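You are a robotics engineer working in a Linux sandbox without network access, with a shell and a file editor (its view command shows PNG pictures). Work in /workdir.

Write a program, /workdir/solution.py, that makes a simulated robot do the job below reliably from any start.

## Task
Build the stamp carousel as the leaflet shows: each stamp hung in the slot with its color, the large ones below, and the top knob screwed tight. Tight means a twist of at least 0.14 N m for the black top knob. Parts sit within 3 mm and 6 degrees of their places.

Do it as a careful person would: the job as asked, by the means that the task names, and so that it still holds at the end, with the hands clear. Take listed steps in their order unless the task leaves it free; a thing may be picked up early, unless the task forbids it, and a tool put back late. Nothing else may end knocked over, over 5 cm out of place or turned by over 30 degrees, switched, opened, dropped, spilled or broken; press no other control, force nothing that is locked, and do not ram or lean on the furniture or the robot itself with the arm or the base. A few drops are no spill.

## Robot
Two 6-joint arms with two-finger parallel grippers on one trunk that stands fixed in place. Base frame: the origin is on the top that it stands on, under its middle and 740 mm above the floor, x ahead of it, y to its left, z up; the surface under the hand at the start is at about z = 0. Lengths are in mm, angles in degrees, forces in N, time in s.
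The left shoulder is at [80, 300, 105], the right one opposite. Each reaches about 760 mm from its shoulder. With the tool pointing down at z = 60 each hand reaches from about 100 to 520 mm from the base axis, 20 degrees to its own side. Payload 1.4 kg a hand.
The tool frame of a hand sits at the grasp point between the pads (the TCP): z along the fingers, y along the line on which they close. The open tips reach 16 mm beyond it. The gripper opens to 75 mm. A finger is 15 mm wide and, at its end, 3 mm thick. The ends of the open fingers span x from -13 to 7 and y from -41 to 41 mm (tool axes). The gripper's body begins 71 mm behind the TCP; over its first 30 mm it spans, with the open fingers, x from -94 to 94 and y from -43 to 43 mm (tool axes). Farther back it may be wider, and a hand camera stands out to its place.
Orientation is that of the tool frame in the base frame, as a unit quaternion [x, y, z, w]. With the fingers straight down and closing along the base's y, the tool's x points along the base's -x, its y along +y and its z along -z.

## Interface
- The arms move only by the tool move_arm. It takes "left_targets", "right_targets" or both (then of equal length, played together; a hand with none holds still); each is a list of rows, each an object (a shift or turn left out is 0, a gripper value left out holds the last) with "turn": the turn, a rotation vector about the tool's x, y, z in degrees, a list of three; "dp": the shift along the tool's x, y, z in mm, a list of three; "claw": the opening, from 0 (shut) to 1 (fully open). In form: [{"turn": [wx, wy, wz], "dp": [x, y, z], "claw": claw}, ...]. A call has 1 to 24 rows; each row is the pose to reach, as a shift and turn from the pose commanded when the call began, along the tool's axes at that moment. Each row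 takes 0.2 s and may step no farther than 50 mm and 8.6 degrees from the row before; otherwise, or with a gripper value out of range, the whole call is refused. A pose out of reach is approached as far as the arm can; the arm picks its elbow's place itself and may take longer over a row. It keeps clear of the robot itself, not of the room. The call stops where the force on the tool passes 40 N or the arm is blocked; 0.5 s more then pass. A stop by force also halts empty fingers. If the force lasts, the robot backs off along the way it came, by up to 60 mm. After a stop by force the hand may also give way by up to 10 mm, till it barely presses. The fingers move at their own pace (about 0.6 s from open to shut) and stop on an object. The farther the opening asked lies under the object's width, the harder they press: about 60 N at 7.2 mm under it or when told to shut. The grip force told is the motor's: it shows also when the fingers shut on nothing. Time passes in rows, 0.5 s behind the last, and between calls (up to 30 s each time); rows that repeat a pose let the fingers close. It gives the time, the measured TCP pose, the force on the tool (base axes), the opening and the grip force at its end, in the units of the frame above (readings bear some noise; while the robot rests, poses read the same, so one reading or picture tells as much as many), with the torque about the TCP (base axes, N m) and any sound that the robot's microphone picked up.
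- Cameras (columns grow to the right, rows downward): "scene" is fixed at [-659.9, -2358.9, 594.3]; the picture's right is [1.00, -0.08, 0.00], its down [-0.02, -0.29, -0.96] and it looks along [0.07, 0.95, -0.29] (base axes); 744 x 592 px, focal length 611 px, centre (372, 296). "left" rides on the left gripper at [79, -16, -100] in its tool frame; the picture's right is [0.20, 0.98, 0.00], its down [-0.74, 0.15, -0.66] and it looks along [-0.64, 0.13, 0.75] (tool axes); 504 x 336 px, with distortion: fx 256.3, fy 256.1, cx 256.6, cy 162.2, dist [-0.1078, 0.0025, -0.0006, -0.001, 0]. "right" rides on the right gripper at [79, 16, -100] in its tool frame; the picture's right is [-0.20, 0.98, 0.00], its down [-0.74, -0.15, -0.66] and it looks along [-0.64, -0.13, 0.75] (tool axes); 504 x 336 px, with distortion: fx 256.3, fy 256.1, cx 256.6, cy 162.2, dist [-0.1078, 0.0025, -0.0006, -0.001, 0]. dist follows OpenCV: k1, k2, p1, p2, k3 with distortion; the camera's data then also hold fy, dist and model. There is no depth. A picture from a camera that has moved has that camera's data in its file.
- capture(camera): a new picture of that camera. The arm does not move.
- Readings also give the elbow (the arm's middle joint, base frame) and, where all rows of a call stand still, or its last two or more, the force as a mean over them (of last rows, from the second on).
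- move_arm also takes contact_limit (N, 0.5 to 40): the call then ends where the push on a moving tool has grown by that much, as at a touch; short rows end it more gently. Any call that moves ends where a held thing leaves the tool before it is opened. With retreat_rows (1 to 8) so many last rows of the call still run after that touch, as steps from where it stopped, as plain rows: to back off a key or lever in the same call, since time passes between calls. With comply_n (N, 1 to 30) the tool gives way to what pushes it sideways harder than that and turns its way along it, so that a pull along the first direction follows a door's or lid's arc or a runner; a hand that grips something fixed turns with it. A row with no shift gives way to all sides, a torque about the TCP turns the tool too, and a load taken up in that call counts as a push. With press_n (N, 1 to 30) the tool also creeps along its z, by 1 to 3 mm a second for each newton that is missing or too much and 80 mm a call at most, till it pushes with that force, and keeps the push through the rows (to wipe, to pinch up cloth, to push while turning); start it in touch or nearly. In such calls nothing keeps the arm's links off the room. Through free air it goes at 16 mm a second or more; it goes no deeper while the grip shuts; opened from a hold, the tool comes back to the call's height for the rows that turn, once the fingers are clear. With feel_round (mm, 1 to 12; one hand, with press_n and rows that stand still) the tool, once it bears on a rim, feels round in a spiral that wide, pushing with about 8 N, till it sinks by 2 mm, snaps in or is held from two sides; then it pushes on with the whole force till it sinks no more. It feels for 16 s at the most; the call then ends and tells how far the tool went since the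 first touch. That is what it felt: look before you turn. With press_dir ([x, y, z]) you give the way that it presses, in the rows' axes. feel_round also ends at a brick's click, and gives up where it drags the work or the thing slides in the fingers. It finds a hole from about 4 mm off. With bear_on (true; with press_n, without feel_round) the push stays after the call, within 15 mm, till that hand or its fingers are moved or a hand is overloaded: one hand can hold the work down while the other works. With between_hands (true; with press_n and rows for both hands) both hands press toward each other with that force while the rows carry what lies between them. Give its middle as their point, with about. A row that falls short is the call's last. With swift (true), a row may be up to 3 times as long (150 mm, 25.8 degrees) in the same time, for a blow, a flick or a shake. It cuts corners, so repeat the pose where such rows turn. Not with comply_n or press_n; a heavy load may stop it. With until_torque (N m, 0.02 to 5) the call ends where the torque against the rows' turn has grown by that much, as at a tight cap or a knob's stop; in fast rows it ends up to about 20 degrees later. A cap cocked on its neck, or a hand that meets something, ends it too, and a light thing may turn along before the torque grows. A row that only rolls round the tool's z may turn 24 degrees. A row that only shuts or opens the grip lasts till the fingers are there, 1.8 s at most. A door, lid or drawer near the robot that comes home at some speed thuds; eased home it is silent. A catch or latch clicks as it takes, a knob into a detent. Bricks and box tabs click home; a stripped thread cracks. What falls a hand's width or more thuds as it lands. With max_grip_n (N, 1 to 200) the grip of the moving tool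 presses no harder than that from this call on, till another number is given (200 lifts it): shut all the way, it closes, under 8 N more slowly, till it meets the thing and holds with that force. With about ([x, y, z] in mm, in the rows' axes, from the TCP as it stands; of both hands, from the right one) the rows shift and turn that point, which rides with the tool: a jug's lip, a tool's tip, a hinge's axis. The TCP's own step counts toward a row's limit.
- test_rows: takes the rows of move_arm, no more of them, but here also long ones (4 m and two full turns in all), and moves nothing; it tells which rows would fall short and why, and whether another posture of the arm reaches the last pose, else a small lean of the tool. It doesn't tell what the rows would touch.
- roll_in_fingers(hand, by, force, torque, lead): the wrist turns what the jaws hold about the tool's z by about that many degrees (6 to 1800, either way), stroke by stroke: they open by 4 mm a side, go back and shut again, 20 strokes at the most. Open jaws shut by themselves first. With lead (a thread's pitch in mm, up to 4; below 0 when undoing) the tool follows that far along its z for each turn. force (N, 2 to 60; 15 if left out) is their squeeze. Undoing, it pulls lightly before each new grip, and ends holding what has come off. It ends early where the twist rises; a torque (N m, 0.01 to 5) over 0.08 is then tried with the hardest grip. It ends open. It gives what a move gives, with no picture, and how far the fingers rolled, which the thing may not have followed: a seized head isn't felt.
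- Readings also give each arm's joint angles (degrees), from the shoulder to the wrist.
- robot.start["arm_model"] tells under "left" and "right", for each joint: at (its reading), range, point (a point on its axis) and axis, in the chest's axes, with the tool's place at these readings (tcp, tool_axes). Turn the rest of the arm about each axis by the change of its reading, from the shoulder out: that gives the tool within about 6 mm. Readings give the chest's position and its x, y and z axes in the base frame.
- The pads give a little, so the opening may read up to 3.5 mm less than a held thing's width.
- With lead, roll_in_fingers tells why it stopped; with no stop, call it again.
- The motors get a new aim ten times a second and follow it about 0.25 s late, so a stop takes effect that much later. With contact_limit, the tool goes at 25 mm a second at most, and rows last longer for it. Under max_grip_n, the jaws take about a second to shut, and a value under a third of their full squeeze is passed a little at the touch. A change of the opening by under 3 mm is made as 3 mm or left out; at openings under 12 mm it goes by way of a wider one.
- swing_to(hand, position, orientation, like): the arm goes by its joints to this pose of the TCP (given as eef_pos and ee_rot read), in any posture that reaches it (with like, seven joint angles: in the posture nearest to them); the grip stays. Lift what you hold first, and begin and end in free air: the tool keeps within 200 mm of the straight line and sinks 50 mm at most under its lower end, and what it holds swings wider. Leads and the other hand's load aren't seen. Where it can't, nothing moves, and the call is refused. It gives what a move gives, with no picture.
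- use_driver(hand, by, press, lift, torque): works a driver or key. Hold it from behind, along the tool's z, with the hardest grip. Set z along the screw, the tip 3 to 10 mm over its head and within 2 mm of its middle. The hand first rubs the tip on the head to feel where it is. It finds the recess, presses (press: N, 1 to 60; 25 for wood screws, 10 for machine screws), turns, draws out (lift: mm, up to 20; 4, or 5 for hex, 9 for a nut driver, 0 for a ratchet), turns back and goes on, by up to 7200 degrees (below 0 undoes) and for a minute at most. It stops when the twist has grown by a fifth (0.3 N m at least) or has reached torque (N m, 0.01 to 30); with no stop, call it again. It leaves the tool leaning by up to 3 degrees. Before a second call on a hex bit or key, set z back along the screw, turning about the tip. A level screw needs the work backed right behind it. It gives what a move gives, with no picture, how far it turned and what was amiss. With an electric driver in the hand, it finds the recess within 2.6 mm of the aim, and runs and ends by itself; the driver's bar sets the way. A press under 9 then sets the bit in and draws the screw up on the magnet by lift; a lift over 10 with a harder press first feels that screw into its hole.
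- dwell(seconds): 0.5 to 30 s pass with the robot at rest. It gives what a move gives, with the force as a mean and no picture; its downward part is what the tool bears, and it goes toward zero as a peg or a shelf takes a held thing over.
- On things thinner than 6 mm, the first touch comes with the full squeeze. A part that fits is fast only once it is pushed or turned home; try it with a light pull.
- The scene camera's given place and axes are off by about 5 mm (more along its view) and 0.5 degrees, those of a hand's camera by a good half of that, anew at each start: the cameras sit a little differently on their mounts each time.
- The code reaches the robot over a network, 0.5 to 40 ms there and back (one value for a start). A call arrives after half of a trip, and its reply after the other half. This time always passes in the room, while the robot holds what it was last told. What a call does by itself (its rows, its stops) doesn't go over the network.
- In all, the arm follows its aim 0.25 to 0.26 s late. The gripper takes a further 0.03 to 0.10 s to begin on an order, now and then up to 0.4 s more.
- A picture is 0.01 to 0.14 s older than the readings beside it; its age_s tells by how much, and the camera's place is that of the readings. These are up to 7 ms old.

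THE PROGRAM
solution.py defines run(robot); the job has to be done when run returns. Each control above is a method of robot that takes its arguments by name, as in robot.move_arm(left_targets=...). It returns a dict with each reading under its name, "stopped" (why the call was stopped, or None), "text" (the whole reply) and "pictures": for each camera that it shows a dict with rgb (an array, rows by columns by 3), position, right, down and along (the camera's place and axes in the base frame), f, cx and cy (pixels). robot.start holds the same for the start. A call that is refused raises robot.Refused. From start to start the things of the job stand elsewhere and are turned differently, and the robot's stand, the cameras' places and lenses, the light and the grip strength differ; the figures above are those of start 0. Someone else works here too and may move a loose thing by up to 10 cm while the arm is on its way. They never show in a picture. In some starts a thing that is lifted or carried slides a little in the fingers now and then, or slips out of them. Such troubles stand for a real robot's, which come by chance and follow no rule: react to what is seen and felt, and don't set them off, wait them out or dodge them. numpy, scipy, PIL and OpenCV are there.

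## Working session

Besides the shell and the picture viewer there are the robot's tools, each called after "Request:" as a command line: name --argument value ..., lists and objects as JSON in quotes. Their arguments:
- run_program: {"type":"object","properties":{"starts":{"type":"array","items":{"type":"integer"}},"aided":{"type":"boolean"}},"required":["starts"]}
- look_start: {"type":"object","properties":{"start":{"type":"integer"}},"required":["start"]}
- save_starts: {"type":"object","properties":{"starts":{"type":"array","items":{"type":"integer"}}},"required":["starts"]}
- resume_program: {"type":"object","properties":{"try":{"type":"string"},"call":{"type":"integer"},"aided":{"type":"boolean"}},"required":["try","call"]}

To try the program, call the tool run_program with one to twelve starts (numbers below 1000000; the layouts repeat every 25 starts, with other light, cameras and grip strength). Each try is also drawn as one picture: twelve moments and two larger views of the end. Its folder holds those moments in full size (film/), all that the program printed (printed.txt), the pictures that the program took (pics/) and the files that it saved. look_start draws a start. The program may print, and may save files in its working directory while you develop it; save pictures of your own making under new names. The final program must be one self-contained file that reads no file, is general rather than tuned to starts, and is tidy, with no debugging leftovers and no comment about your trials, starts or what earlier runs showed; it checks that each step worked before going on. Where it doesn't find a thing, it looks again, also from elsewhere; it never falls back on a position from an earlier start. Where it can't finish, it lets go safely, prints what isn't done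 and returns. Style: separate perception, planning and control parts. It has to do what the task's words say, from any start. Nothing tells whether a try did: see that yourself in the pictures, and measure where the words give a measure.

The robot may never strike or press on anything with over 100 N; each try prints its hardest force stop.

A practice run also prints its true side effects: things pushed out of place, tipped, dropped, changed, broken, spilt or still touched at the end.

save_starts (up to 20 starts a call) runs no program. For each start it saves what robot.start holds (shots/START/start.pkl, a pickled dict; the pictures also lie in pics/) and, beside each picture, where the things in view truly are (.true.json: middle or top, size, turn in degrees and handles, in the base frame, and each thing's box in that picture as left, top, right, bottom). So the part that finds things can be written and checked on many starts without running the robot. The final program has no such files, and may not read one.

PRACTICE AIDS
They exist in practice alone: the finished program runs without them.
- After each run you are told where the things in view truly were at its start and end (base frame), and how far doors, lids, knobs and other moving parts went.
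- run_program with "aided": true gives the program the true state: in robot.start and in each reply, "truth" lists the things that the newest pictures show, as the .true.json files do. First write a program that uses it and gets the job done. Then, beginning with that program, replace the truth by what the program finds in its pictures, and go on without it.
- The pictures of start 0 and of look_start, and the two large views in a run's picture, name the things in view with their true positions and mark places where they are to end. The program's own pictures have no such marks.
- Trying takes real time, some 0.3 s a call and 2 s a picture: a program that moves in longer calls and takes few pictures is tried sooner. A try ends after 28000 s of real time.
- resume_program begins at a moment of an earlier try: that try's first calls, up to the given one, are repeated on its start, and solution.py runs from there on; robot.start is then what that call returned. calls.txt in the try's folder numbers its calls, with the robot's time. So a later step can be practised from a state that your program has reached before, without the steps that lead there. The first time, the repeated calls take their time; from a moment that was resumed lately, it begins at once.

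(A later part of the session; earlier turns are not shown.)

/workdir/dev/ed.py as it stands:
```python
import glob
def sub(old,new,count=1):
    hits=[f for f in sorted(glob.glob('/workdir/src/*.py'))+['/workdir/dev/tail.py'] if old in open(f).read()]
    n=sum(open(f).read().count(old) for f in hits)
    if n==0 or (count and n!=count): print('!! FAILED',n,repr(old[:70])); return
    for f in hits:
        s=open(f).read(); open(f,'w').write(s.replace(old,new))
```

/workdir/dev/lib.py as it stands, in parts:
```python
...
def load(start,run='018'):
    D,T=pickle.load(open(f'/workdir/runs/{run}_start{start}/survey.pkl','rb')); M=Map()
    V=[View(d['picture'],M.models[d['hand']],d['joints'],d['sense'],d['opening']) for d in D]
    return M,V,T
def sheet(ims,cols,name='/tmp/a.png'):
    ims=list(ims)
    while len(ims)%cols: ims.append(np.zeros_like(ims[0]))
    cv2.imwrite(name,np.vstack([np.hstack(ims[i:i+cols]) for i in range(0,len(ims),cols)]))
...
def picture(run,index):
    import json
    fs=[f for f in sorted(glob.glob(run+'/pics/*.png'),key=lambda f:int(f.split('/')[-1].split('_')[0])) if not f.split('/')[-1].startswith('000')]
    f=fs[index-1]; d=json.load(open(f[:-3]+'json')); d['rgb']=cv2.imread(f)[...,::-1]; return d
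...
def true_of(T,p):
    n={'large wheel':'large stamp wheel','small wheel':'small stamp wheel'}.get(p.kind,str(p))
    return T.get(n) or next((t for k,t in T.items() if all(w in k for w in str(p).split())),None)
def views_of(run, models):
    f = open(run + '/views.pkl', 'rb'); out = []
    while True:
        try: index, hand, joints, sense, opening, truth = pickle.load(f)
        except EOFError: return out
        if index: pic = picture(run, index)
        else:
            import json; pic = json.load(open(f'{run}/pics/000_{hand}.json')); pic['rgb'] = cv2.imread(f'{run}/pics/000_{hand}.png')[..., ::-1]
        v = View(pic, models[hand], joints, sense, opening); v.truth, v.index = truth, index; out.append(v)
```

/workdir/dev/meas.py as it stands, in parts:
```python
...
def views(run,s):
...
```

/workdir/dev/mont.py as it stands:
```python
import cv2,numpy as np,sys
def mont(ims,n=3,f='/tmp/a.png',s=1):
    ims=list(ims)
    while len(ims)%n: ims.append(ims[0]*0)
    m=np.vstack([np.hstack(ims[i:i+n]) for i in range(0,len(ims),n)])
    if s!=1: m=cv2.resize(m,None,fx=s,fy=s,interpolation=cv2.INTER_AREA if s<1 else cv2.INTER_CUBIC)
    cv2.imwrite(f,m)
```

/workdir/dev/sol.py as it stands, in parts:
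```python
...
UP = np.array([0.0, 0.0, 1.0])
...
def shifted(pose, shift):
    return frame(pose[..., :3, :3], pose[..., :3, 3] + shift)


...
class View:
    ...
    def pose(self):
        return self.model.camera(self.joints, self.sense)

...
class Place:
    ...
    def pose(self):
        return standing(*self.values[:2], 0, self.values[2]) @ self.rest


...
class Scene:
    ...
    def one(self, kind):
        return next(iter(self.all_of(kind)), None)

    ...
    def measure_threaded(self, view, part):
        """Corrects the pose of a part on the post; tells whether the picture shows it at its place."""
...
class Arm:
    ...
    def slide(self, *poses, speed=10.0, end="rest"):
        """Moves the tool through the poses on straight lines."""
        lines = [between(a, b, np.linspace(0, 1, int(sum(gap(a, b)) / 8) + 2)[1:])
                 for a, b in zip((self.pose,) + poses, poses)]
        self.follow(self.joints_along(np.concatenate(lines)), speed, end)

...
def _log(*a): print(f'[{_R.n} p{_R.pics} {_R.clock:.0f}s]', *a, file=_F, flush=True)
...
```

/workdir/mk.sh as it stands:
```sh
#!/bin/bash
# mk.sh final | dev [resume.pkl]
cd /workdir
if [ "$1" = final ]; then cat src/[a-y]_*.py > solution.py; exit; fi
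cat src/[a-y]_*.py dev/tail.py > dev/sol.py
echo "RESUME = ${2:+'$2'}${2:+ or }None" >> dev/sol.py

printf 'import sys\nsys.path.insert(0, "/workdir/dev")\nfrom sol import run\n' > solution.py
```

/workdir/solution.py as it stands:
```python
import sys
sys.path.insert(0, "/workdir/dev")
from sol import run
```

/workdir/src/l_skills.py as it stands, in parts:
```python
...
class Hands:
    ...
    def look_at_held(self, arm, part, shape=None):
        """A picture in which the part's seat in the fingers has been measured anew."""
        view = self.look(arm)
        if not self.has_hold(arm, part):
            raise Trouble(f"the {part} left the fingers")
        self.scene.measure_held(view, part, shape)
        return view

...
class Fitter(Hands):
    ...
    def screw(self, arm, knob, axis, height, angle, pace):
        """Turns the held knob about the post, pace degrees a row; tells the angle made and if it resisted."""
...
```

```bash
cd /workdir; ls runs/038_start204 runs/038_start208; grep -n -A200 "TAKE.*knob" runs/038_start204/trace.txt | cut -c1-170 | head -120; cat runs/038_start208/trace.txt | cut -c1-200
```

```text
runs/038_start204:
calls.txt
film
film.png
pics
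printed.txt
rec.pkl
solution.py
st
trace.txt
views.pkl

runs/038_start208:
calls.txt
film
film.png
pics
printed.txt
solution.py
trace.txt
views.pkl
419:[785 p182 1588s] TAKE right knob cost 1.6 tilt 40 way 0 ang 0.0 [110.2 -43.4   0. ]
420-[789 p183 1596s]   seen sup 0.94 n 100 x1 [ 0.8  0.5 -1.1  0.   0.   1.4] label 0.0
421-[792 p183 1604s]   width 28.6
422-[794 p184 1606s]   held True sup 0.97 n 66 x1 [ 0.3  0.8 -0.4 -1.3  0.7  2.5] label 0.0 
423-[794 p184 1606s] POST right knob cost 1.5 tilt 42 way 0 ang 0.0 [  0.   0. 196.]
424-[797 p185 1612s]   held True sup 0.89 n 61 x1 [ 0.7  1.2  0.4  4.7 -2.9 -1.3] label 0.0 
425-[799 p185 1618s]   tapped in [ -0.1   0.2 206.5]
426-[802 p185 1622s]   caught False [  1.3   0.5 207.2]
427-[804 p186 1625s]   held True sup 0.85 n 62 x1 [ 0.3  0.3 -0.1  0.8 -0.7 -0.5] label 0.0 
428-[806 p186 1630s]   tapped in [ -1.    0.6 206.1]
429-[809 p186 1634s]   caught False [ -1.3   0.9 206.7]
430-[811 p187 1637s]   held True sup 0.89 n 61 x1 [-0.3 -0.3  0.1 -0.4  0.3 -1.4] label 0.0 
431-[813 p187 1642s]   tapped in [ -1.1   2.4 206.2]
432-[816 p187 1647s]   caught True [ -0.7   3.1 206.1]
433-[817 p187 1650s]   screw (np.float64(-53.89147539801638), False) [  1.7   3.7 206.4] 0.16
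434-[817 p187 1650s]   release at [  1.7   3.7 206.4]
435-[819 p188 1651s]   threaded False sup 0.44 n 90 x1 [  0.   0. 204.]
436-[820 p188 1653s] INSPECT knob
437-[820 p188 1653s]   close look [ 326.8 -162.1  226. ]
438-[823 p189 1655s]   threaded True sup 0.52 n 67 x1 [  0.5  -1.3 204.8]
439-[827 p190 1662s]   threaded False sup 0.39 n 74 x1 [  0.5  -1.3 204.8]
440-[828 p190 1663s]   TROUBLE the knob is not to be seen
441-[828 p190 1663s] INSPECT knob
442-[828 p190 1663s]   close look [ 327.3 -163.4  226.8]
443-[831 p191 1668s]   threaded False sup 0.50 n 66 x1 [  0.5  -1.3 204.8]
444-[831 p191 1668s]   close look [ 327.3 -163.4  226.8]
445-[834 p192 1671s]   threaded False sup 0.46 n 67 x1 [  0.5  -1.3 204.8]
446-[834 p192 1671s]   close look [ 327.3 -163.4  226.8]
447-[839 p193 1680s]   threaded False sup 0.29 n 66 x1 [  0.5  -1.3 204.8]
448-[839 p193 1680s]   TROUBLE the knob is not on the post
449-[839 p193 1680s] SEARCH knob
450-[839 p193 1680s]   close look [ 327.3 -163.4   20. ]
451-[842 p194 1683s]   refind knob (np.float64(130.0), 0.66) False [0. 0.] 0 label 0.0 lean 0 0
452-[842 p194 1683s]   close look [ 327.3 -163.4   20. ]
453-[845 p195 1687s]   refind knob (np.float64(130.0), 0.66) False [0. 0.] 0 label 0.0 lean 0 0
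454-[845 p195 1687s]   close look [ 437.3 -163.4   20. ]
455-[850 p196 1698s]   refind knob (np.float64(240.0), 0.66) False [0. 0.] 0 label 0.0 lean 0 0
456-[850 p196 1698s]   close look [361.2 -58.8  20. ]
457-[853 p197 1705s]   refind knob (np.float64(240.0), 0.66) False [0. 0.] 0 label 0.0 lean 0 0
458-[853 p197 1705s]   close look [238.3 -98.7  20. ]
459-[856 p198 1710s]   refind knob (np.float64(240.0), 0.66) False [0. 0.] 0 label 0.0 lean 0 0
460-[856 p198 1710s]   close look [ 238.3 -228.    20. ]
461-[859 p199 1714s]   refind knob (np.float64(240.0), 0.66) False [0. 0.] 0 label 0.0 lean 0 0
462-[859 p199 1714s]   close look [ 361.2 -268.    20. ]
463-[862 p200 1718s]   refind knob (np.float64(240.0), 0.66) False [0. 0.] 0 label 0.0 lean 0 0
464-[920 p221 1835s] round 28 ['left', 'right'] [('small wheel', array([ 326.3, -162.7])), ('large wheel', array([ 325.6, -163.9])), ('foot', array([ 326.7, -162. ])), ('
465-[920 p221 1835s]   refind knob (500, 0.66) False [0. 0.] 0 label 0.0 lean 0 180
466-[920 p221 1835s]   TROUBLE the knob was not found
[99 p36 194s] round 38 ['left', 'right'] [('large wheel', array([411.2, 465.5])), ('small wheel', array([523.3, -61.8]))]
[181 p67 367s] round 69 ['left', 'right'] [('large wheel', array([411. , 466.6])), ('small wheel', array([523.9, -61.2]))]
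```

```bash
cd /workdir; cat runs/038_start204/printed.txt | cut -c1-300 | head -40; grep -n -E "STOP|TROUBLE" runs/038_start204/trace.txt | cut -c1-200; cd dev; cat > k1.py <<'E'
from lib import *
run='/workdir/runs/'+sys.argv[1]; a,b=int(sys.argv[2]),int(sys.argv[3])
ims=[cv2.rotate(np.ascontiguousarray(picture(run,i)['rgb'][...,::-1]),cv2.ROTATE_180) for i in range(a,b+1)]
sheet(ims,3)
f=open(run+'/views.pkl','rb')
while True:
    try: index,hand,joints,sense,opening,truth=pickle.load(f)
    except EOFError: break
    if a<=index<=b:
        t=truth.get(sys.argv[4]); w=truth.get('large stamp wheel')
        print(index,hand,t and (np.subtract(t['centre'],[*w['centre'][:2],0]),t.get('tilt'),t.get('yaw')))
E
python3 k1.py 038_start204 185 193 'black top knob'
```

```text
Trying again: row 3 (row 3: the arm would meet the other arm; short by 3.0 mm and 1.0 degrees).
Trying again: row 5 (row 5: the arm would meet the other arm; short by 5.0 mm and 0.0 degrees).
Trying again: row 14 (row 14: the arm would meet the other arm; short by 3.0 mm and 0.0 degrees).
Trying again: row 5 (row 5: the arm would meet the other arm; short by 4.0 mm and 0.0 degrees).
Trying again: stopped in row 6 (right hand): the held thing left the tool; the commanded pose is now the measured one.
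Trying again: stopped in row 6 (right hand): the held thing left the tool; the commanded pose is now the measured one.
Trying again: the knob is not to be seen.
Trying again: the knob is not on the post.
Trying again: the knob was not found.
Not done: knob not fitted, knob not tight.
VERDICT !black top knob [-29.   24.  -34.5] 0/-0.9/bl6 1/-0.8/re3 -1/0.3/pu3 -2/-0.6/bl4 0/0.3/re0 !small green stamp -5/5.1/gr2 -2/-1.5/or1 1/0.2/ye5 -1/-0.8/bl1 0/-0.5/te6 0/-1.9/gr4 -1/-0.7/or7 0/-1.2/ye2 2/1.3/pi5
calls 922 pics 222 clock 1850 real 701 cpu 98
213:[453 p113 934s]   TROUBLE row 3 (row 3: the arm would meet the other arm; short by 3.0 mm and 1.0 degrees)
216:[460 p114 946s]   TROUBLE row 5 (row 5: the arm would meet the other arm; short by 5.0 mm and 0.0 degrees)
219:[467 p115 959s]   TROUBLE row 14 (row 14: the arm would meet the other arm; short by 3.0 mm and 0.0 degrees)
222:[474 p116 971s]   TROUBLE row 5 (row 5: the arm would meet the other arm; short by 4.0 mm and 0.0 degrees)
261:[543 p131 1106s]    STOP stopped in row 6 (right hand): the held thing left the tool; the commanded pose is now the measured one
263:[546 p131 1109s]   TROUBLE stopped in row 6 (right hand): the held thing left the tool; the commanded pose is now the measured one
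270:[556 p133 1126s]    STOP stopped in row 6 (right hand): the held thing left the tool; the commanded pose is now the measured one
272:[559 p133 1129s]   TROUBLE stopped in row 6 (right hand): the held thing left the tool; the commanded pose is now the measured one
440:[828 p190 1663s]   TROUBLE the knob is not to be seen
448:[839 p193 1680s]   TROUBLE the knob is not on the post
466:[920 p221 1835s]   TROUBLE the knob was not found
185 right (array([-217.,  118.,   15.]), 0, -122.0)
186 right (array([-217.,  118.,   15.]), 0, -122.0)
187 right (array([-217.,  118.,   15.]), 0, -122.0)
188 right (array([-217.,  118.,   15.]), 0, -122.0)
189 right (array([-217.,  118.,   15.]), 0, -122.0)
190 right (array([-217.,  118.,   15.]), 0, -122.0)
191 right (array([-217.,  118.,   15.]), 0, -122.0)
192 right (array([-217.,  118.,   15.]), 0, -122.0)
193 left (array([-217.,  118.,   15.]), 0, -122.0)
```

View /tmp/a.png

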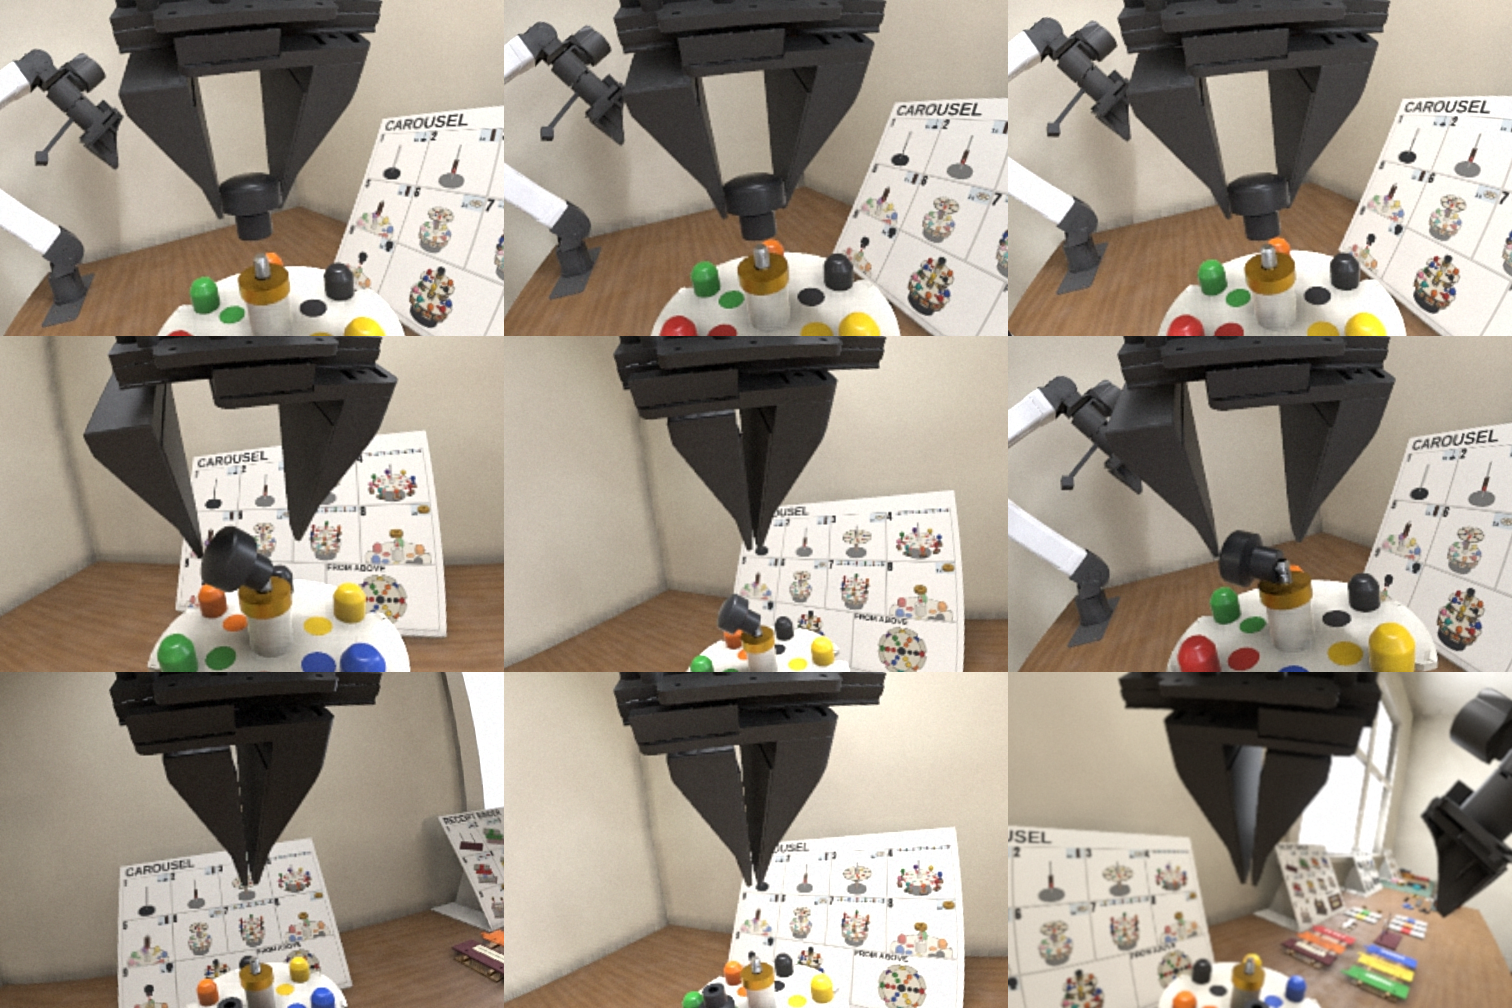

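```bash
cd /workdir/runs; for d in 03[0-8]_* 02[4-9]_*; do [ -f $d/trace.txt ] || continue; if grep -q "POST.*knob" $d/trace.txt; then echo "== $d"; sed -n '/POST.*knob/,$p' $d/trace.txt | grep -E "POST|tapped|caught|screw|threaded|TROUBLE" | head -12 | cut -d']' -f2- | sed 's/np.float64//' | cut -c1-75 | tr '\n' ';' | sed 's/  */ /g'; echo; fi; done
```

```text
== 032_start202
 POST right knob cost 1.7 tilt 26 way 0 ang 0.0 [ 0. 0. 196.]; tapped in [ -0.5 0.1 205.1]; caught False [ 0.5 2.3 204.9]; tapped in [ 1.7 0.4 205.3]; caught False [ 0.6 -0.1 205.5]; tapped in [ -0.1 1.7 205.4]; caught False [ -1.1 1.9 205.4]; tapped in [ 0.1 -2.4 205.2]; caught False [ -0.2 -1.9 205.5]; tapped in [ -1.8 -0.2 205.5]; caught False [ -1.7 -1.1 205.5]; tapped in [ 2. 2. 202.2];
== 032_start206
 POST right knob cost 1.7 tilt 39 way 0 ang 0.0 [ 0. 0. 196.]; tapped in [ 0.4 -0.5 204.7]; caught True [ 0.4 -0. 203.9]; screw ((-53.98333757139423), False) [ -0.3 0.8 203.4] 0.13; threaded True sup 0.89 n 108 x1 [ -0.1 0.8 203.8]; threaded True sup 0.74 n 97 x1 [ 0.3 0.1 203.7]; screw ((-108.66377953879565), False) [ 0. 0.8 203. ] 0.12; threaded True sup 0.74 n 99 x1 [ 0.6 -1. 203.1]; screw ((-108.6157045516339), False) [ -0.5 0.8 202.2] 0.08; threaded True sup 0.71 n 98 x1 [ 0.4 -0.6 202.5]; screw ((-108.37689893366154), False) [ -1.2 0.7 201.6] 0.08; threaded True sup 0.74 n 97 x1 [ 0.8 -1. 202. ];
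== 032_start207
 POST left knob cost 0.3 tilt 39 way 0 ang 0.0 [ 0. 0. 196.]; tapped in [ 1.3 0.5 204. ]; caught True [ 0.9 1.2 203.9]; screw ((-53.745077642098806), False) [ 1.5 1.2 204. ] 0.06; threaded True sup 0.79 n 108 x1 [ 0.2 0.1 204.6]; threaded True sup 0.87 n 109 x1 [ 0.4 -0.2 204.3]; screw ((-88.39927247089992), False) [ 0.6 0.5 203.9] 0.12; threaded True sup 0.81 n 97 x1 [ 0.3 0.8 204.3]; screw ((-88.4483250575145), False) [ 0.8 0.6 203.6] 0.13; threaded True sup 0.82 n 96 x1 [ 0.4 0.9 203.7]; screw ((-88.82986615561606), False) [ 0.4 0.6 203.1] 0.13; threaded True sup 0.79 n 96 x1 [ -0.4 1.1 203.8];
== 034_start204
 POST right knob cost 1.6 tilt 40 way 0 ang 0.0 [ 0. 0. 196.]; tapped in [ -0.6 0.7 204.2]; caught True [ 0. 0. 204.1]; screw ((-53.95837728055673), False) [ -0. 0.5 204.2] 0.15; threaded True sup 0.90 n 110 x1 [ -0.4 0.2 204.3]; threaded True sup 0.70 n 98 x1 [ -1.1 -0.3 203.5]; screw ((-98.87244137788072), False) [ -0.9 0.6 203.3] 0.11; threaded True sup 0.70 n 100 x1 [ -0.8 -1.5 203.4]; screw ((-99.21838760810984), False) [ -0.8 0.5 202.9] 0.15; threaded True sup 0.72 n 110 x1 [ -0.8 -0.9 203.2]; screw ((-98.81733470838356), False) [ -0.4 0.2 202.6] 0.12; threaded True sup 0.71 n 98 x1 [ -0.6 -0.4 202.5];
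== 034_start205
 POST right knob cost 0.3 tilt 38 way 0 ang 0.0 [ 0. 0. 196.]; tapped in [ -0.5 3.1 204.5]; caught True [ -0.1 2. 203.6]; screw ((-54.65584803751608), False) [ 1.1 1.4 203.4] 0.13; threaded True sup 0.87 n 106 x1 [ -0.7 0.7 204.2]; threaded True sup 0.87 n 95 x1 [ -0.6 0. 204.2]; screw ((-99.3280442137258), False) [ -0.8 0.6 203.6] 0.11; threaded True sup 0.89 n 93 x1 [ -0.2 -0.4 204.2]; screw ((-98.64457407846734), False) [ -1.5 0.6 203.1] 0.12; threaded True sup 0.92 n 96 x1 [ -0.6 0. 203.8]; screw ((-99.14285770153437), False) [ -0.3 0.3 203.1] 0.11; threaded True sup 0.86 n 94 x1 [ -0.5 -0.4 203.4];
== 034_start207
 POST left knob cost 0.1 tilt 34 way 0 ang 0.0 [ 0. 0. 196.]; tapped in [ 0.6 0.9 203. ]; caught True [ 0.2 1.5 203.2]; screw ((-53.79040221636491), False) [ 0.6 1.3 202.9] 0.16; threaded True sup 0.92 n 109 x1 [ 0.6 0.3 203.2]; threaded True sup 0.86 n 96 x1 [ -0.6 0.7 203.4]; screw ((-78.60824741736273), False) [ -0.3 1.3 203.2] 0.05; threaded True sup 0.83 n 109 x1 [ 0.1 0.1 203.4]; screw ((-78.35384391830357), False) [ -0.8 1.1 203. ] 0.1; threaded True sup 0.85 n 96 x1 [ -0.4 0.7 203.2]; screw ((-78.55840026483493), False) [ -0.7 1.1 202.9] 0.12; threaded True sup 0.85 n 109 x1 [ -0.4 0.7 203.1];
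== 038_start203
 POST left knob cost 1.6 tilt 41 way 0 ang 0.0 [ 0. 0. 196.]; tapped in [ -0.4 -0.2 203.7]; caught True [ -0.1 0.8 203.7]; screw ((-54.1360387145977), False) [ -0.3 1.1 203.8] 0.16; threaded True sup 0.90 n 111 x1 [ -0.3 0.9 203.8]; threaded True sup 0.89 n 103 x1 [ -0.4 0.3 203.8]; screw ((-99.3995006963826), False) [ -0. 0.9 204.1] 0.11; threaded True sup 0.87 n 101 x1 [ -0.8 0.1 203.5]; screw ((-99.03595251498065), False) [ -0.1 1.5 203.7] 0.11; threaded True sup 0.89 n 97 x1 [ -0.5 0.1 203.1]; screw ((-98.85621749459173), False) [ 0.1 1.1 203.2] 0.12; threaded True sup 0.88 n 98 x1 [ -0.4 -0.2 202.9];
== 038_start204
 POST right knob cost 1.5 tilt 42 way 0 ang 0.0 [ 0. 0. 196.]; tapped in [ -0.1 0.2 206.5]; caught False [ 1.3 0.5 207.2]; tapped in [ -1. 0.6 206.1]; caught False [ -1.3 0.9 206.7]; tapped in [ -1.1 2.4 206.2]; caught True [ -0.7 3.1 206.1]; screw ((-53.89147539801638), False) [ 1.7 3.7 206.4] 0.16; threaded False sup 0.44 n 90 x1 [ 0. 0. 204.]; threaded True sup 0.52 n 67 x1 [ 0.5 -1.3 204.8]; threaded False sup 0.39 n 74 x1 [ 0.5 -1.3 204.8]; TROUBLE the knob is not to be seen;
== 038_start209
 POST left knob cost 0.2 tilt 36 way 0 ang 0.0 [ 0. 0. 196.]; tapped in [ -0.5 -1.4 203.5]; caught True [ -0.6 -1.4 203.6]; screw ((-53.83585860237294), False) [ 0.3 -0.6 203.7] 0.11; threaded True sup 0.81 n 108 x1 [ 1.2 -0.9 203. ]; threaded True sup 0.91 n 97 x1 [ -0.9 -0.9 203.5]; screw ((-98.4859446510183), False) [ 0.2 0.3 203.5] 0.06; threaded True sup 0.89 n 97 x1 [ -1. -1. 203.5]; screw ((-98.61160476854437), False) [ 0.5 0.6 202.9] 0.07; threaded True sup 0.86 n 98 x1 [ -1.1 -1.3 203.2]; screw ((-98.91176699378764), False) [ 0.1 0.4 202.5] 0.07; threaded True sup 0.90 n 98 x1 [ -0.8 -1. 202.6];
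== 038_start210
 POST left knob cost 0.3 tilt 34 way 0 ang 0.0 [ 0. 0. 196.]; tapped in [ 0.6 0.6 203.6]; caught True [ 0.6 0.5 203.8]; screw ((-54.640802282748695), False) [ 0.2 -0.1 203.5] 0.15; threaded True sup 0.88 n 104 x1 [ 0.3 -0.3 203.4]; threaded True sup 0.90 n 93 x1 [ -0.7 0.1 203.9]; screw ((-98.64453949581531), False) [ -0.9 1.2 203.8] 0.12; threaded True sup 0.83 n 95 x1 [ -0.8 0.5 203.8]; screw ((-99.48684386476496), False) [ -0.9 0.6 203.4] 0.1; threaded True sup 0.86 n 94 x1 [ -1.2 0.2 203.7]; screw ((-98.5590098280338), False) [ -0.8 0.7 203. ] 0.12; threaded True sup 0.89 n 95 x1 [ -0.8 0.3 203.2];
== 038_start211
 POST right knob cost 0.3 tilt 34 way 0 ang 0.0 [ 0. 0. 196.]; tapped in [ 0.5 0.9 203.9]; caught True [ 0.1 1.4 204. ]; screw ((-54.08293321241871), False) [ 0.7 1.1 204. ] 0.11; threaded True sup 0.92 n 109 x1 [ -0.7 0.8 204.3]; threaded True sup 0.89 n 93 x1 [ 0.2 0.2 203.9]; screw ((-88.65482565329803), False) [ -0.2 1. 203.6] 0.08; threaded True sup 0.89 n 100 x1 [ -0.2 0.6 203.9]; screw ((-88.71353385216584), False) [ -0.7 1.4 203.1] 0.07; threaded True sup 0.90 n 97 x1 [ -0.7 0.9 203.4]; screw ((-88.93325833234931), False) [ 0. 1.1 203.1] 0.07; threaded True sup 0.90 n 93 x1 [ -0.2 -0. 203.3];
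== 026_start1
 POST left knob cost 0.2 tilt 35 way 0 ang 0.0 [ 0. 0. 196.]; tapped in [ 1.1 -0.2 204.1]; caught True [ 1.1 0.7 204.3]; screw ((-54.179867609244), False) [ 0.9 -0.1 203.9] 0.13; threaded True sup 0.88 n 106 x1 [ 0.7 -0.1 204. ]; threaded True sup 0.90 n 94 x1 [ 0.3 0.9 204.4]; screw ((-78.95257731947422), False) [ 0.5 0.4 204. ] 0.1; threaded True sup 0.86 n 101 x1 [ -0. 0.4 204.2]; screw ((-79.53955450099278), False) [ 0.7 0.6 203.7] 0.13; threaded True sup 0.90 n 107 x1 [ -0.3 0. 203.9]; screw ((-78.62790314950249), False) [ 0.2 1. 203.5] 0.11; threaded True sup 0.84 n 95 x1 [ 0. 0.8 203.5];
== 026_start22
 POST left knob cost 1.7 tilt 33 way 0 ang 0.0 [ 0. 0. 196.]; tapped in [ 0.4 1.2 204.4]; caught True [ -0.1 0.7 204.4]; screw ((-54.428865527388496), False) [ -0. -0.2 204.2] 0.16; threaded True sup 0.86 n 113 x1 [ -1. 0.3 204.2]; threaded True sup 0.86 n 101 x1 [ -1.2 0.2 204.4]; screw ((-58.878508027154936), False) [ -1. 0.6 204.3] 0.13; threaded True sup 0.92 n 98 x1 [ -0.5 0.7 204.2]; screw ((-58.597693034059944), False) [ -0.7 0.6 204.2] 0.13; threaded True sup 0.90 n 101 x1 [ -0.2 0.4 203.5]; screw ((-58.74424735581961), False) [ -0.3 0.2 203.2] 0.13; threaded True sup 0.89 n 98 x1 [ -0.6 0.9 203.6];
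== 029_start11
 POST right knob cost 0.3 tilt 39 way 0 ang 0.0 [ 0. 0. 196.]; tapped in [ 2.4 0. 206.8]; caught False [ 2.4 -1.3 207.5]; tapped in [ -0.5 2.9 206.7]; caught False [ 1.5 2.3 206.5]; tapped in [ 1.3 0.9 203.3]; caught True [ 0.9 1.5 203.7]; screw ((-54.12845825124411), False) [ 2. 0.8 203.4] 0.14; threaded True sup 0.90 n 101 x1 [ 0.3 -0.1 203.9]; threaded True sup 0.92 n 102 x1 [ -0.2 0.2 203.7]; screw ((-68.52152502479328), False) [ 0.3 0.5 203.6] 0.13; threaded True sup 0.89 n 98 x1 [ 0.1 0.2 203.9];
```

```bash
cd /workdir/runs; sed -n 205,280p 038_start204/trace.txt | cut -c1-160
```

```text
[438 p111 904s]   wheel True sup 0.94 n 159 x1 [ 1.   0.5 83.4] yaw 142.1 lean 0.6
[438 p111 904s]   slot [-0.1 -0.4  4.8 -0.2 -0.6 -0.5]
[439 p111 907s]   release at [-42.2 -55.4  45.6]
[441 p111 909s]   side look right tilt 42 aside -13
[444 p112 913s]   wheel True sup 0.94 n 119 x1 [-0.8 -1.6 82.8] yaw 141.9 lean 0.3
[444 p112 913s]   hung True sup 0.91 n 213 x1 [-0.7  2.1 -0.  -0.2  0.   0.2] TRUE yaw 0 out -0.2
[444 p112 913s] TAKE right large orange stamp cost 2.7 tilt 40 way 3 ang 0.0 [152.9 267.7   0. ]
[449 p113 925s]   seen sup 0.79 n 112 x10 [0.6 0.2 0.3 0.  0.  2.4] label 0.8
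[453 p113 934s]   TROUBLE row 3 (row 3: the arm would meet the other arm; short by 3.0 mm and 1.0 degrees)
[453 p113 934s] TAKE right large orange stamp cost 4.0 tilt 52 way 1 ang 0.0 [153.  267.7   0. ]
[457 p114 942s]   seen sup 0.78 n 175 x10 [ 0.3 -0.4  1.5  0.   0.  -0.5] label 0.8
[460 p114 946s]   TROUBLE row 5 (row 5: the arm would meet the other arm; short by 5.0 mm and 0.0 degrees)
[460 p114 946s] TAKE right large orange stamp cost 4.2 tilt 40 way 3 ang 0.0 [152.9 267.8   0. ]
[464 p115 952s]   seen sup 0.77 n 113 x10 [ 2.7  1.  -0.9  0.   0.   0.3] label 1.2
[467 p115 959s]   TROUBLE row 14 (row 14: the arm would meet the other arm; short by 3.0 mm and 0.0 degrees)
[467 p115 959s] TAKE right large orange stamp cost 5.5 tilt 52 way 1 ang 0.0 [152.9 267.8   0. ]
[471 p116 966s]   seen sup 0.82 n 159 x10 [0.5 0.4 0.8 0.  0.  0.6] label 1.2
[474 p116 971s]   TROUBLE row 5 (row 5: the arm would meet the other arm; short by 4.0 mm and 0.0 degrees)
[474 p116 971s] TAKE left large orange stamp cost 6.0 tilt 12 way 0 ang 0.0 [153.  267.8   0. ]
[480 p117 984s]   seen sup 0.80 n 122 x10 [ 0.5 -2.  -0.9  0.   0.  -2.9] label 1.8
[482 p117 990s]   width 21.6
[484 p118 992s]   held True sup 0.77 n 153 x15 [ 0.4  2.5  0.2  1.2 -0.1  2.2] label 4.0 yawerr -0 lean 2/0
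[484 p118 992s] TABLE left large orange stamp cost 4.5 tilt 14 way 0 ang 0.0 [335.   37.9   0. ]
[486 p119 997s]   held True sup 0.74 n 156 x15 [-0.1  0.2  0.3 -0.2  0.2 -0.3] label 6.5 yawerr -0 lean 1/1
[488 p119 1002s]   release at [  7.3 198.6   0.6]
[491 p120 1006s]   seen sup 0.78 n 131 x10 [-0.2  0.1  0.3  0.   0.  -2.7] label 7.4
[492 p120 1008s] TAKE right large orange stamp cost 0.4 tilt 25 way 0 ang 0.0 [334.   36.5   0. ]
[498 p121 1019s]   seen sup 0.83 n 175 x10 [0.6 0.4 0.1 0.  0.  3.3] label 7.4
[500 p121 1024s]   width 21.8
[502 p122 1026s]   held True sup 0.89 n 174 x1 [ 0.2  0.2  0.8 -0.2  0.6 -0.5] label 7.4 yawerr -1 lean 1/0
[502 p122 1026s] SLOT right large orange stamp cost 0.0 tilt 26 way 0 ang 0.0 
[505 p123 1033s]   held True sup 0.90 n 177 x1 [-0.3  0.2  0.4  0.2 -0.3  0.8] label 7.4 yawerr 1 lean 0/1
[505 p123 1033s]   wheel True sup 0.92 n 127 x1 [ 0.2  0.1 82.9] yaw 142.3 lean 0.2
[505 p123 1033s]   slot [ -1.5 -37.    9.7   0.2   0.1   0.4]
[507 p124 1037s]   held True sup 0.64 n 47 x1 [ 0.1  0.  -0.2 -0.   0.1  0. ] label 7.4 yawerr 0 lean 0/1
[507 p124 1037s]   wheel True sup 0.91 n 159 x1 [ 0.4 -0.4 83.5] yaw 142.0 lean 0.3
[507 p124 1037s]   slot [ 0.   0.9  4.4  0.2 -0.3  0.4]
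[508 p124 1040s]   release at [  9.2 -68.4  44.3]
[510 p124 1042s]   side look right tilt 42 aside -7
[513 p125 1047s]   wheel True sup 0.98 n 106 x1 [-1.1 -1.9 82.6] yaw 142.1 lean 0.4
[513 p125 1047s]   hung True sup 0.86 n 211 x1 [ 0.4  1.6  0.2 -0.7  0.1 -0.2] TRUE yaw 0 out -0.4
[513 p125 1047s] TAKE right short sleeve cost 0.1 tilt 33 way 0 ang 0.0 [184.5 -67.    0. ]
[518 p126 1057s]   seen sup 1.00 n 127 x1 [-0.5  0.3 -0.   0.   0.   2.4] label 0.0
[520 p126 1062s]   width 19.8
[522 p127 1064s]   held True sup 0.94 n 87 x1 [-2.4 -0.5  0.4  0.1 -0.5  3.3] label 0.0 
[522 p127 1064s] POST right short sleeve cost 0.0 tilt 33 way 0 ang 0.0 [  0.   0. 113.]
[524 p128 1070s]   held True sup 0.92 n 88 x1 [-0.  -0.  -0.  -0.1  0.1 -1.5] label 0.0 
[526 p128 1074s]   tapped in [ -0.5   0.6 198.2]
[529 p128 1079s]   caught True [ -0.3   0.5 197.5]
[532 p128 1089s]   lowered [ -1.1   0.5 112.8] 113.0
[533 p129 1089s]   held True sup 0.76 n 90 x7 [-1.8 -0.5  0.4 -0.5  1.3 -3.4] label 0.0 
[533 p129 1089s]   release at [ -2.7  -0.3 113.3]
[535 p130 1090s]   threaded True sup 0.82 n 145 x1 [ -1.1   0.2 112.6]
[536 p130 1092s] TAKE right small wheel cost 0.0 tilt 33 way 0 ang 0.0 [ 392.3 -426.8    0. ]
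[540 p131 1099s]   seen sup 0.98 n 208 x1 [ 1.8  0.7  0.1  0.   0.  -0.1] label 0.0
[542 p131 1104s]   width 22.0
[543 p131 1106s]    STOP stopped in row 6 (right hand): the held thing left the tool; the commanded pose is now the measured one
[544 p131 1107s]   release at [  68.6 -264.2   72.4]
[546 p131 1109s]   TROUBLE stopped in row 6 (right hand): the held thing left the tool; the commanded pose is now the measured one
[546 p131 1109s] SEARCH small wheel
[546 p131 1109s]   close look [ 395.3 -426.2   20. ]
[549 p132 1112s]   refind small wheel (np.float64(130.0), 0.66) True [ 3.  -1.4] 2 label 0.0 lean 0 0
[549 p132 1112s] TAKE right small wheel cost 0.1 tilt 46 way 0 ang 0.0 [ 398.3 -427.6    0. ]
[553 p133 1119s]   seen sup 0.98 n 215 x1 [ 0.7  0.4  0.5  0.   0.  -0.1] label 0.0
[555 p133 1124s]   width 23.0
[556 p133 1126s]    STOP stopped in row 6 (right hand): the held thing left the tool; the commanded pose is now the measured one
[557 p133 1127s]   release at [  72.9 -264.1   60.7]
[559 p133 1129s]   TROUBLE stopped in row 6 (right hand): the held thing left the tool; the commanded pose is now the measured one
[559 p133 1129s] SEARCH small wheel
[559 p133 1129s]   close look [ 399.7 -426.1   20. ]
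[562 p134 1132s]   refind small wheel (np.float64(130.0), 0.66) True [ 4.7 -0.3] -4 label 0.0 lean 0 0
[562 p134 1132s] TAKE right small wheel cost 0.1 tilt 46 way 0 ang 0.0 [ 404.4 -426.4    0. ]
[566 p135 1139s]   seen sup 0.97 n 222 x1 [-0.4  0.4  0.2  0.   0.   0. ] label 0.0
[568 p135 1144s]   width 23.2
[570 p136 1146s]   held True sup 0.95 n 204 x1 [ 0.4  0.4 -0.1 -0.1  0.   0.1] label 0.0 
[570 p136 1146s] POST right small wheel cost 0.0 tilt 46 way 0 ang 0.0 [  0.   0. 158.]
```

```bash
cd /workdir; cp -r src /tmp/src_038; grep -n "POST.*knob" runs/038_start2{03,09,10,11}/trace.txt; ls runs/038_start211/st | sort -n | tail -4; cd dev; python3 - <<'E'
from ed import sub
sub('''                self.screw(arm, part, post, part.pose[2, 3], -55, 5)
''','''                self.screw(arm, part, post, part.pose[2, 3], -55, 5)
                self.pull_test(arm, part)
''')
sub('''    def inspect(self, part):''','''    def pull_test(self, arm, part):
        view = self.look_at_held(arm, part)
        self.scene.measure_threaded(view, self.scene.one("collar"))
        start = arm.pose
        for rise in (3, 6, 9):
            arm.slide(shifted(start, rise * UP), speed=3, end="push")
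            _log("PULL", rise, (arm.pose - start)[:3, 3], arm.strain)
        raise SystemExit

    def inspect(self, part):''')
E
cd ..; ./mk.sh dev /workdir/runs/038_start204/st/794.pkl
```

```text
runs/038_start203/trace.txt:365:[644 p151 1290s] POST left knob cost 1.6 tilt 41 way 0 ang 0.0 [  0.   0. 196.]
runs/038_start209/trace.txt:377:[689 p159 1364s] POST left knob cost 0.2 tilt 36 way 0 ang 0.0 [  0.   0. 196.]
runs/038_start210/trace.txt:377:[683 p165 1353s] POST left knob cost 0.3 tilt 34 way 0 ang 0.0 [  0.   0. 196.]
runs/038_start211/trace.txt:369:[673 p165 1298s] POST right knob cost 0.3 tilt 34 way 0 ang 0.0 [  0.   0. 196.]
652.pkl
665.pkl
673.pkl
697.pkl
```

Request:
resume_program --try "038_start204" --call 794 --aided true

```text
start 204: the program ran to its end; ended at 1629 s after 13 calls; force stops 0; side effects: sc knob is still touched; picture: runs/039_start204/film.png
truly, at the start (base frame, mm): long wooden sleeve middle [462.0, -169.0, 33.0], turned 41.0 degrees; large stamp wheel middle [421.0, 36.0, 15.0], turned 179.0 degrees; large red stamp middle [288.0, -16.0, 32.0], turned -158.0 degrees; large blue stamp middle [205.0, 187.0, 32.0], turned 130.0 degrees; large yellow stamp middle [472.0, 219.0, 32.0], turned 43.0 degrees; large green stamp middle [127.0, -124.0, 32.0], turned -118.0 degrees; large pink stamp middle [370.0, 310.0, 32.0], turned 166.0 degrees; large teal stamp middle [196.0, 100.0, 32.0], turned 152.0 degrees; short wooden sleeve middle [244.0, -234.0, 23.0], turned -19.0 degrees; small stamp wheel middle [402.0, -424.0, 15.0], turned 90.0 degrees; small black stamp middle [208.0, -412.0, 29.0], turned 29.0 degrees; small orange stamp middle [195.0, -229.0, 29.0], turned 113.0 degrees; small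 green stamp middle [170.0, -367.0, 29.0], turned 18.0 degrees; small blue stamp middle [227.0, -331.0, 29.0], turned 176.0 degrees; small yellow stamp middle [400.0, -309.0, 29.0], turned -18.0 degrees; brass collar middle [481.0, -100.0, 4.0], turned -100.0 degrees
truly, at the end (base frame, mm): large stamp wheel middle [335.0, -161.0, 98.0], turned -40.0 degrees; large red stamp middle [389.0, -205.0, 75.0], turned 50.0 degrees; large blue stamp middle [404.0, -155.0, 75.0], turned 94.0 degrees; large yellow stamp middle [380.0, -108.0, 75.0], turned 140.0 degrees; large purple stamp middle [329.0, -91.0, 75.0], turned -176.0 degrees; large green stamp middle [283.0, -116.0, 75.0], turned -130.0 degrees; large pink stamp middle [264.0, -166.0, 75.0], turned -83.0 degrees; large teal stamp middle [290.0, -213.0, 75.0], turned -40.0 degrees; large orange stamp middle [341.0, -229.0, 75.0], turned 4.0 degrees; small stamp wheel middle [335.0, -161.0, 173.0], turned 4.0 degrees; small black stamp middle [386.0, -157.0, 153.0], turned 94.0 degrees; small orange stamp middle [358.0, -115.0, 153.0], turned 152.0 degrees; small green stamp middle [306.0, -119.0, 153.0], turned -148.0 degrees; small red stamp middle [284.0, -164.0, 153.0], turned -85.0 degrees; small blue stamp middle [312.0, -207.0, 153.0], turned -27.0 degrees; small yellow stamp middle [363.0, -204.0, 153.0], turned 36.0 degrees
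calls 807 pics 2 clock 1629 real 14 cpu 1
```

```bash
cd /workdir; cat runs/039_start204/trace.txt; ./mk.sh dev /workdir/runs/038_start211/st/673.pkl
```

```text
[794 p0 0s] POST right knob cost 1.5 tilt 42 way 0 ang 0.0 [  0.   0. 196.]
[797 p1 1612s]   held True sup 0.90 n 62 x1 [ 0.1  0.5  0.6  3.5 -2.3 -1.5] label 0.0 
[799 p1 1617s]   tapped in [  0.4   0.5 205.8]
[802 p1 1622s]   caught True [  0.1   1.6 203.4]
[803 p1 1626s]   screw (np.float64(-54.37091945349992), False) [  0.7   0.5 202.8] 0.1
[804 p2 1626s]   held True sup 0.85 n 62 x1 [-0.6 -0.7  0.3  0.3  0.6  0.6] label 0.0 
[804 p2 1626s]   threaded True sup 0.95 n 76 x1 [ -0.9   0.3 187.1]
[805 p2 1627s] PULL 3 [ 0.3 -0.2  0.2] [ 0.7  0.4 -1.4  1.2  0.5  0.3]
[806 p2 1628s] PULL 6 [0.4 0.1 0.6] [ 0.4  0.6 -1.6  1.2 -1.2 -1.6]
[807 p2 1629s] PULL 9 [0.4 0.2 0.8] [-0.4 -0.9 -2.2  1.6 -1.2 -1.5]
```

Request:
resume_program --try "038_start211" --call 673 --aided true

```text
start 211: the program ran to its end; ended at 1330 s after 17 calls; force stops 0; side effects: sc knob is still touched; picture: runs/040_start211/film.png
truly, at the start (base frame, mm): long wooden sleeve middle [504.0, -325.0, 33.0], turned 65.0 degrees; large stamp wheel middle [421.0, 55.0, 15.0], turned -50.0 degrees; large red stamp middle [203.0, 70.0, 32.0], turned 149.0 degrees; large yellow stamp middle [205.0, 153.0, 32.0], turned -178.0 degrees; large purple stamp middle [339.0, 261.0, 32.0], turned 158.0 degrees; large green stamp middle [410.0, 248.0, 32.0], turned -102.0 degrees; large pink stamp middle [65.0, -153.0, 32.0], turned 63.0 degrees; large teal stamp middle [229.0, 264.0, 32.0], turned 41.0 degrees; large orange stamp middle [169.0, -183.0, 32.0], turned -150.0 degrees; short wooden sleeve middle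 [360.0, -290.0, 23.0], turned -120.0 degrees; small stamp wheel middle [422.0, -456.0, 15.0], turned -175.0 degrees; small black stamp middle [158.0, -392.0, 29.0], turned 109.0 degrees; small orange stamp middle [264.0, -371.0, 29.0], turned -71.0 degrees; small green stamp middle [233.0, -187.0, 29.0], turned 92.0 degrees; small red stamp middle [132.0, -324.0, 29.0], turned -164.0 degrees; small yellow stamp middle [272.0, -279.0, 29.0], turned -169.0 degrees
truly, at the end (base frame, mm): long wooden sleeve middle [335.0, -160.0, 51.0], turned 82.0 degrees; large stamp wheel middle [335.0, -159.0, 98.0], turned -174.0 degrees; large red stamp middle [267.0, -168.0, 75.0], turned -83.0 degrees; large blue stamp middle [292.0, -213.0, 76.0], turned -38.0 degrees; large yellow stamp middle [343.0, -229.0, 76.0], turned 11.0 degrees; large purple stamp middle [391.0, -202.0, 76.0], turned 51.0 degrees; large green stamp middle [405.0, -151.0, 75.0], turned 96.0 degrees; large teal stamp middle [327.0, -91.0, 75.0], turned -173.0 degrees; large orange stamp middle [281.0, -117.0, 75.0], turned -128.0 degrees; short wooden sleeve middle [335.0, -159.0, 136.0], turned -131.0 degrees; small stamp wheel middle [335.0, -159.0, 173.0], turned 97.0 degrees; small black stamp middle [329.0, -108.0, 153.0], turned -173.0 degrees; small orange stamp middle [288.0, -140.0, 153.0], turned -113.0 degrees; small green stamp middle [295.0, -190.0, 153.0], turned -53.0 degrees; small red stamp middle [342.0, -210.0, 154.0], turned 8.0 degrees; small blue stamp middle [383.0, -179.0, 153.0], turned 69.0 degrees
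calls 690 pics 3 clock 1330 real 18 cpu 1
```

```bash
cd /workdir; cat runs/040_start211/trace.txt
```

```text
[673 p0 0s] POST right knob cost 0.3 tilt 34 way 0 ang 0.0 [  0.   0. 196.]
[676 p1 1305s]   held True sup 1.00 n 61 x1 [ 0.3 -0.1 -0.   0.1 -0.5  1.2] label 0.0 
[680 p2 1312s]   held True sup 1.00 n 59 x1 [-0.2 -0.1  0.1 -0.2  0.3  1.6] label 0.0 
[682 p2 1317s]   tapped in [  0.5   0.6 203.8]
[685 p2 1321s]   caught True [  0.4   0.6 204. ]
[686 p2 1326s]   screw (np.float64(-54.416271352028616), False) [  0.1   1.  203.8] 0.11
[687 p3 1326s]   held True sup 0.81 n 59 x1 [-1.6  0.1  0.9  0.1 -0.3  1.4] label 0.0 
[687 p3 1326s]   threaded True sup 0.94 n 71 x1 [ -0.6   0.9 188. ]
[688 p3 1327s] PULL 3 [ 0.1 -0.1  0.1] [ 0.8  0.9 -1.4  1.1  0.9  0.5]
[689 p3 1328s] PULL 6 [ 0.  -0.1  0.2] [ 0.5  1.  -2.   1.5 -0.2 -1.4]
[690 p3 1330s] PULL 9 [0.3 0.8 0.7] [ 0.2  0.2 -1.5  1.  -0.9 -1.5]
```

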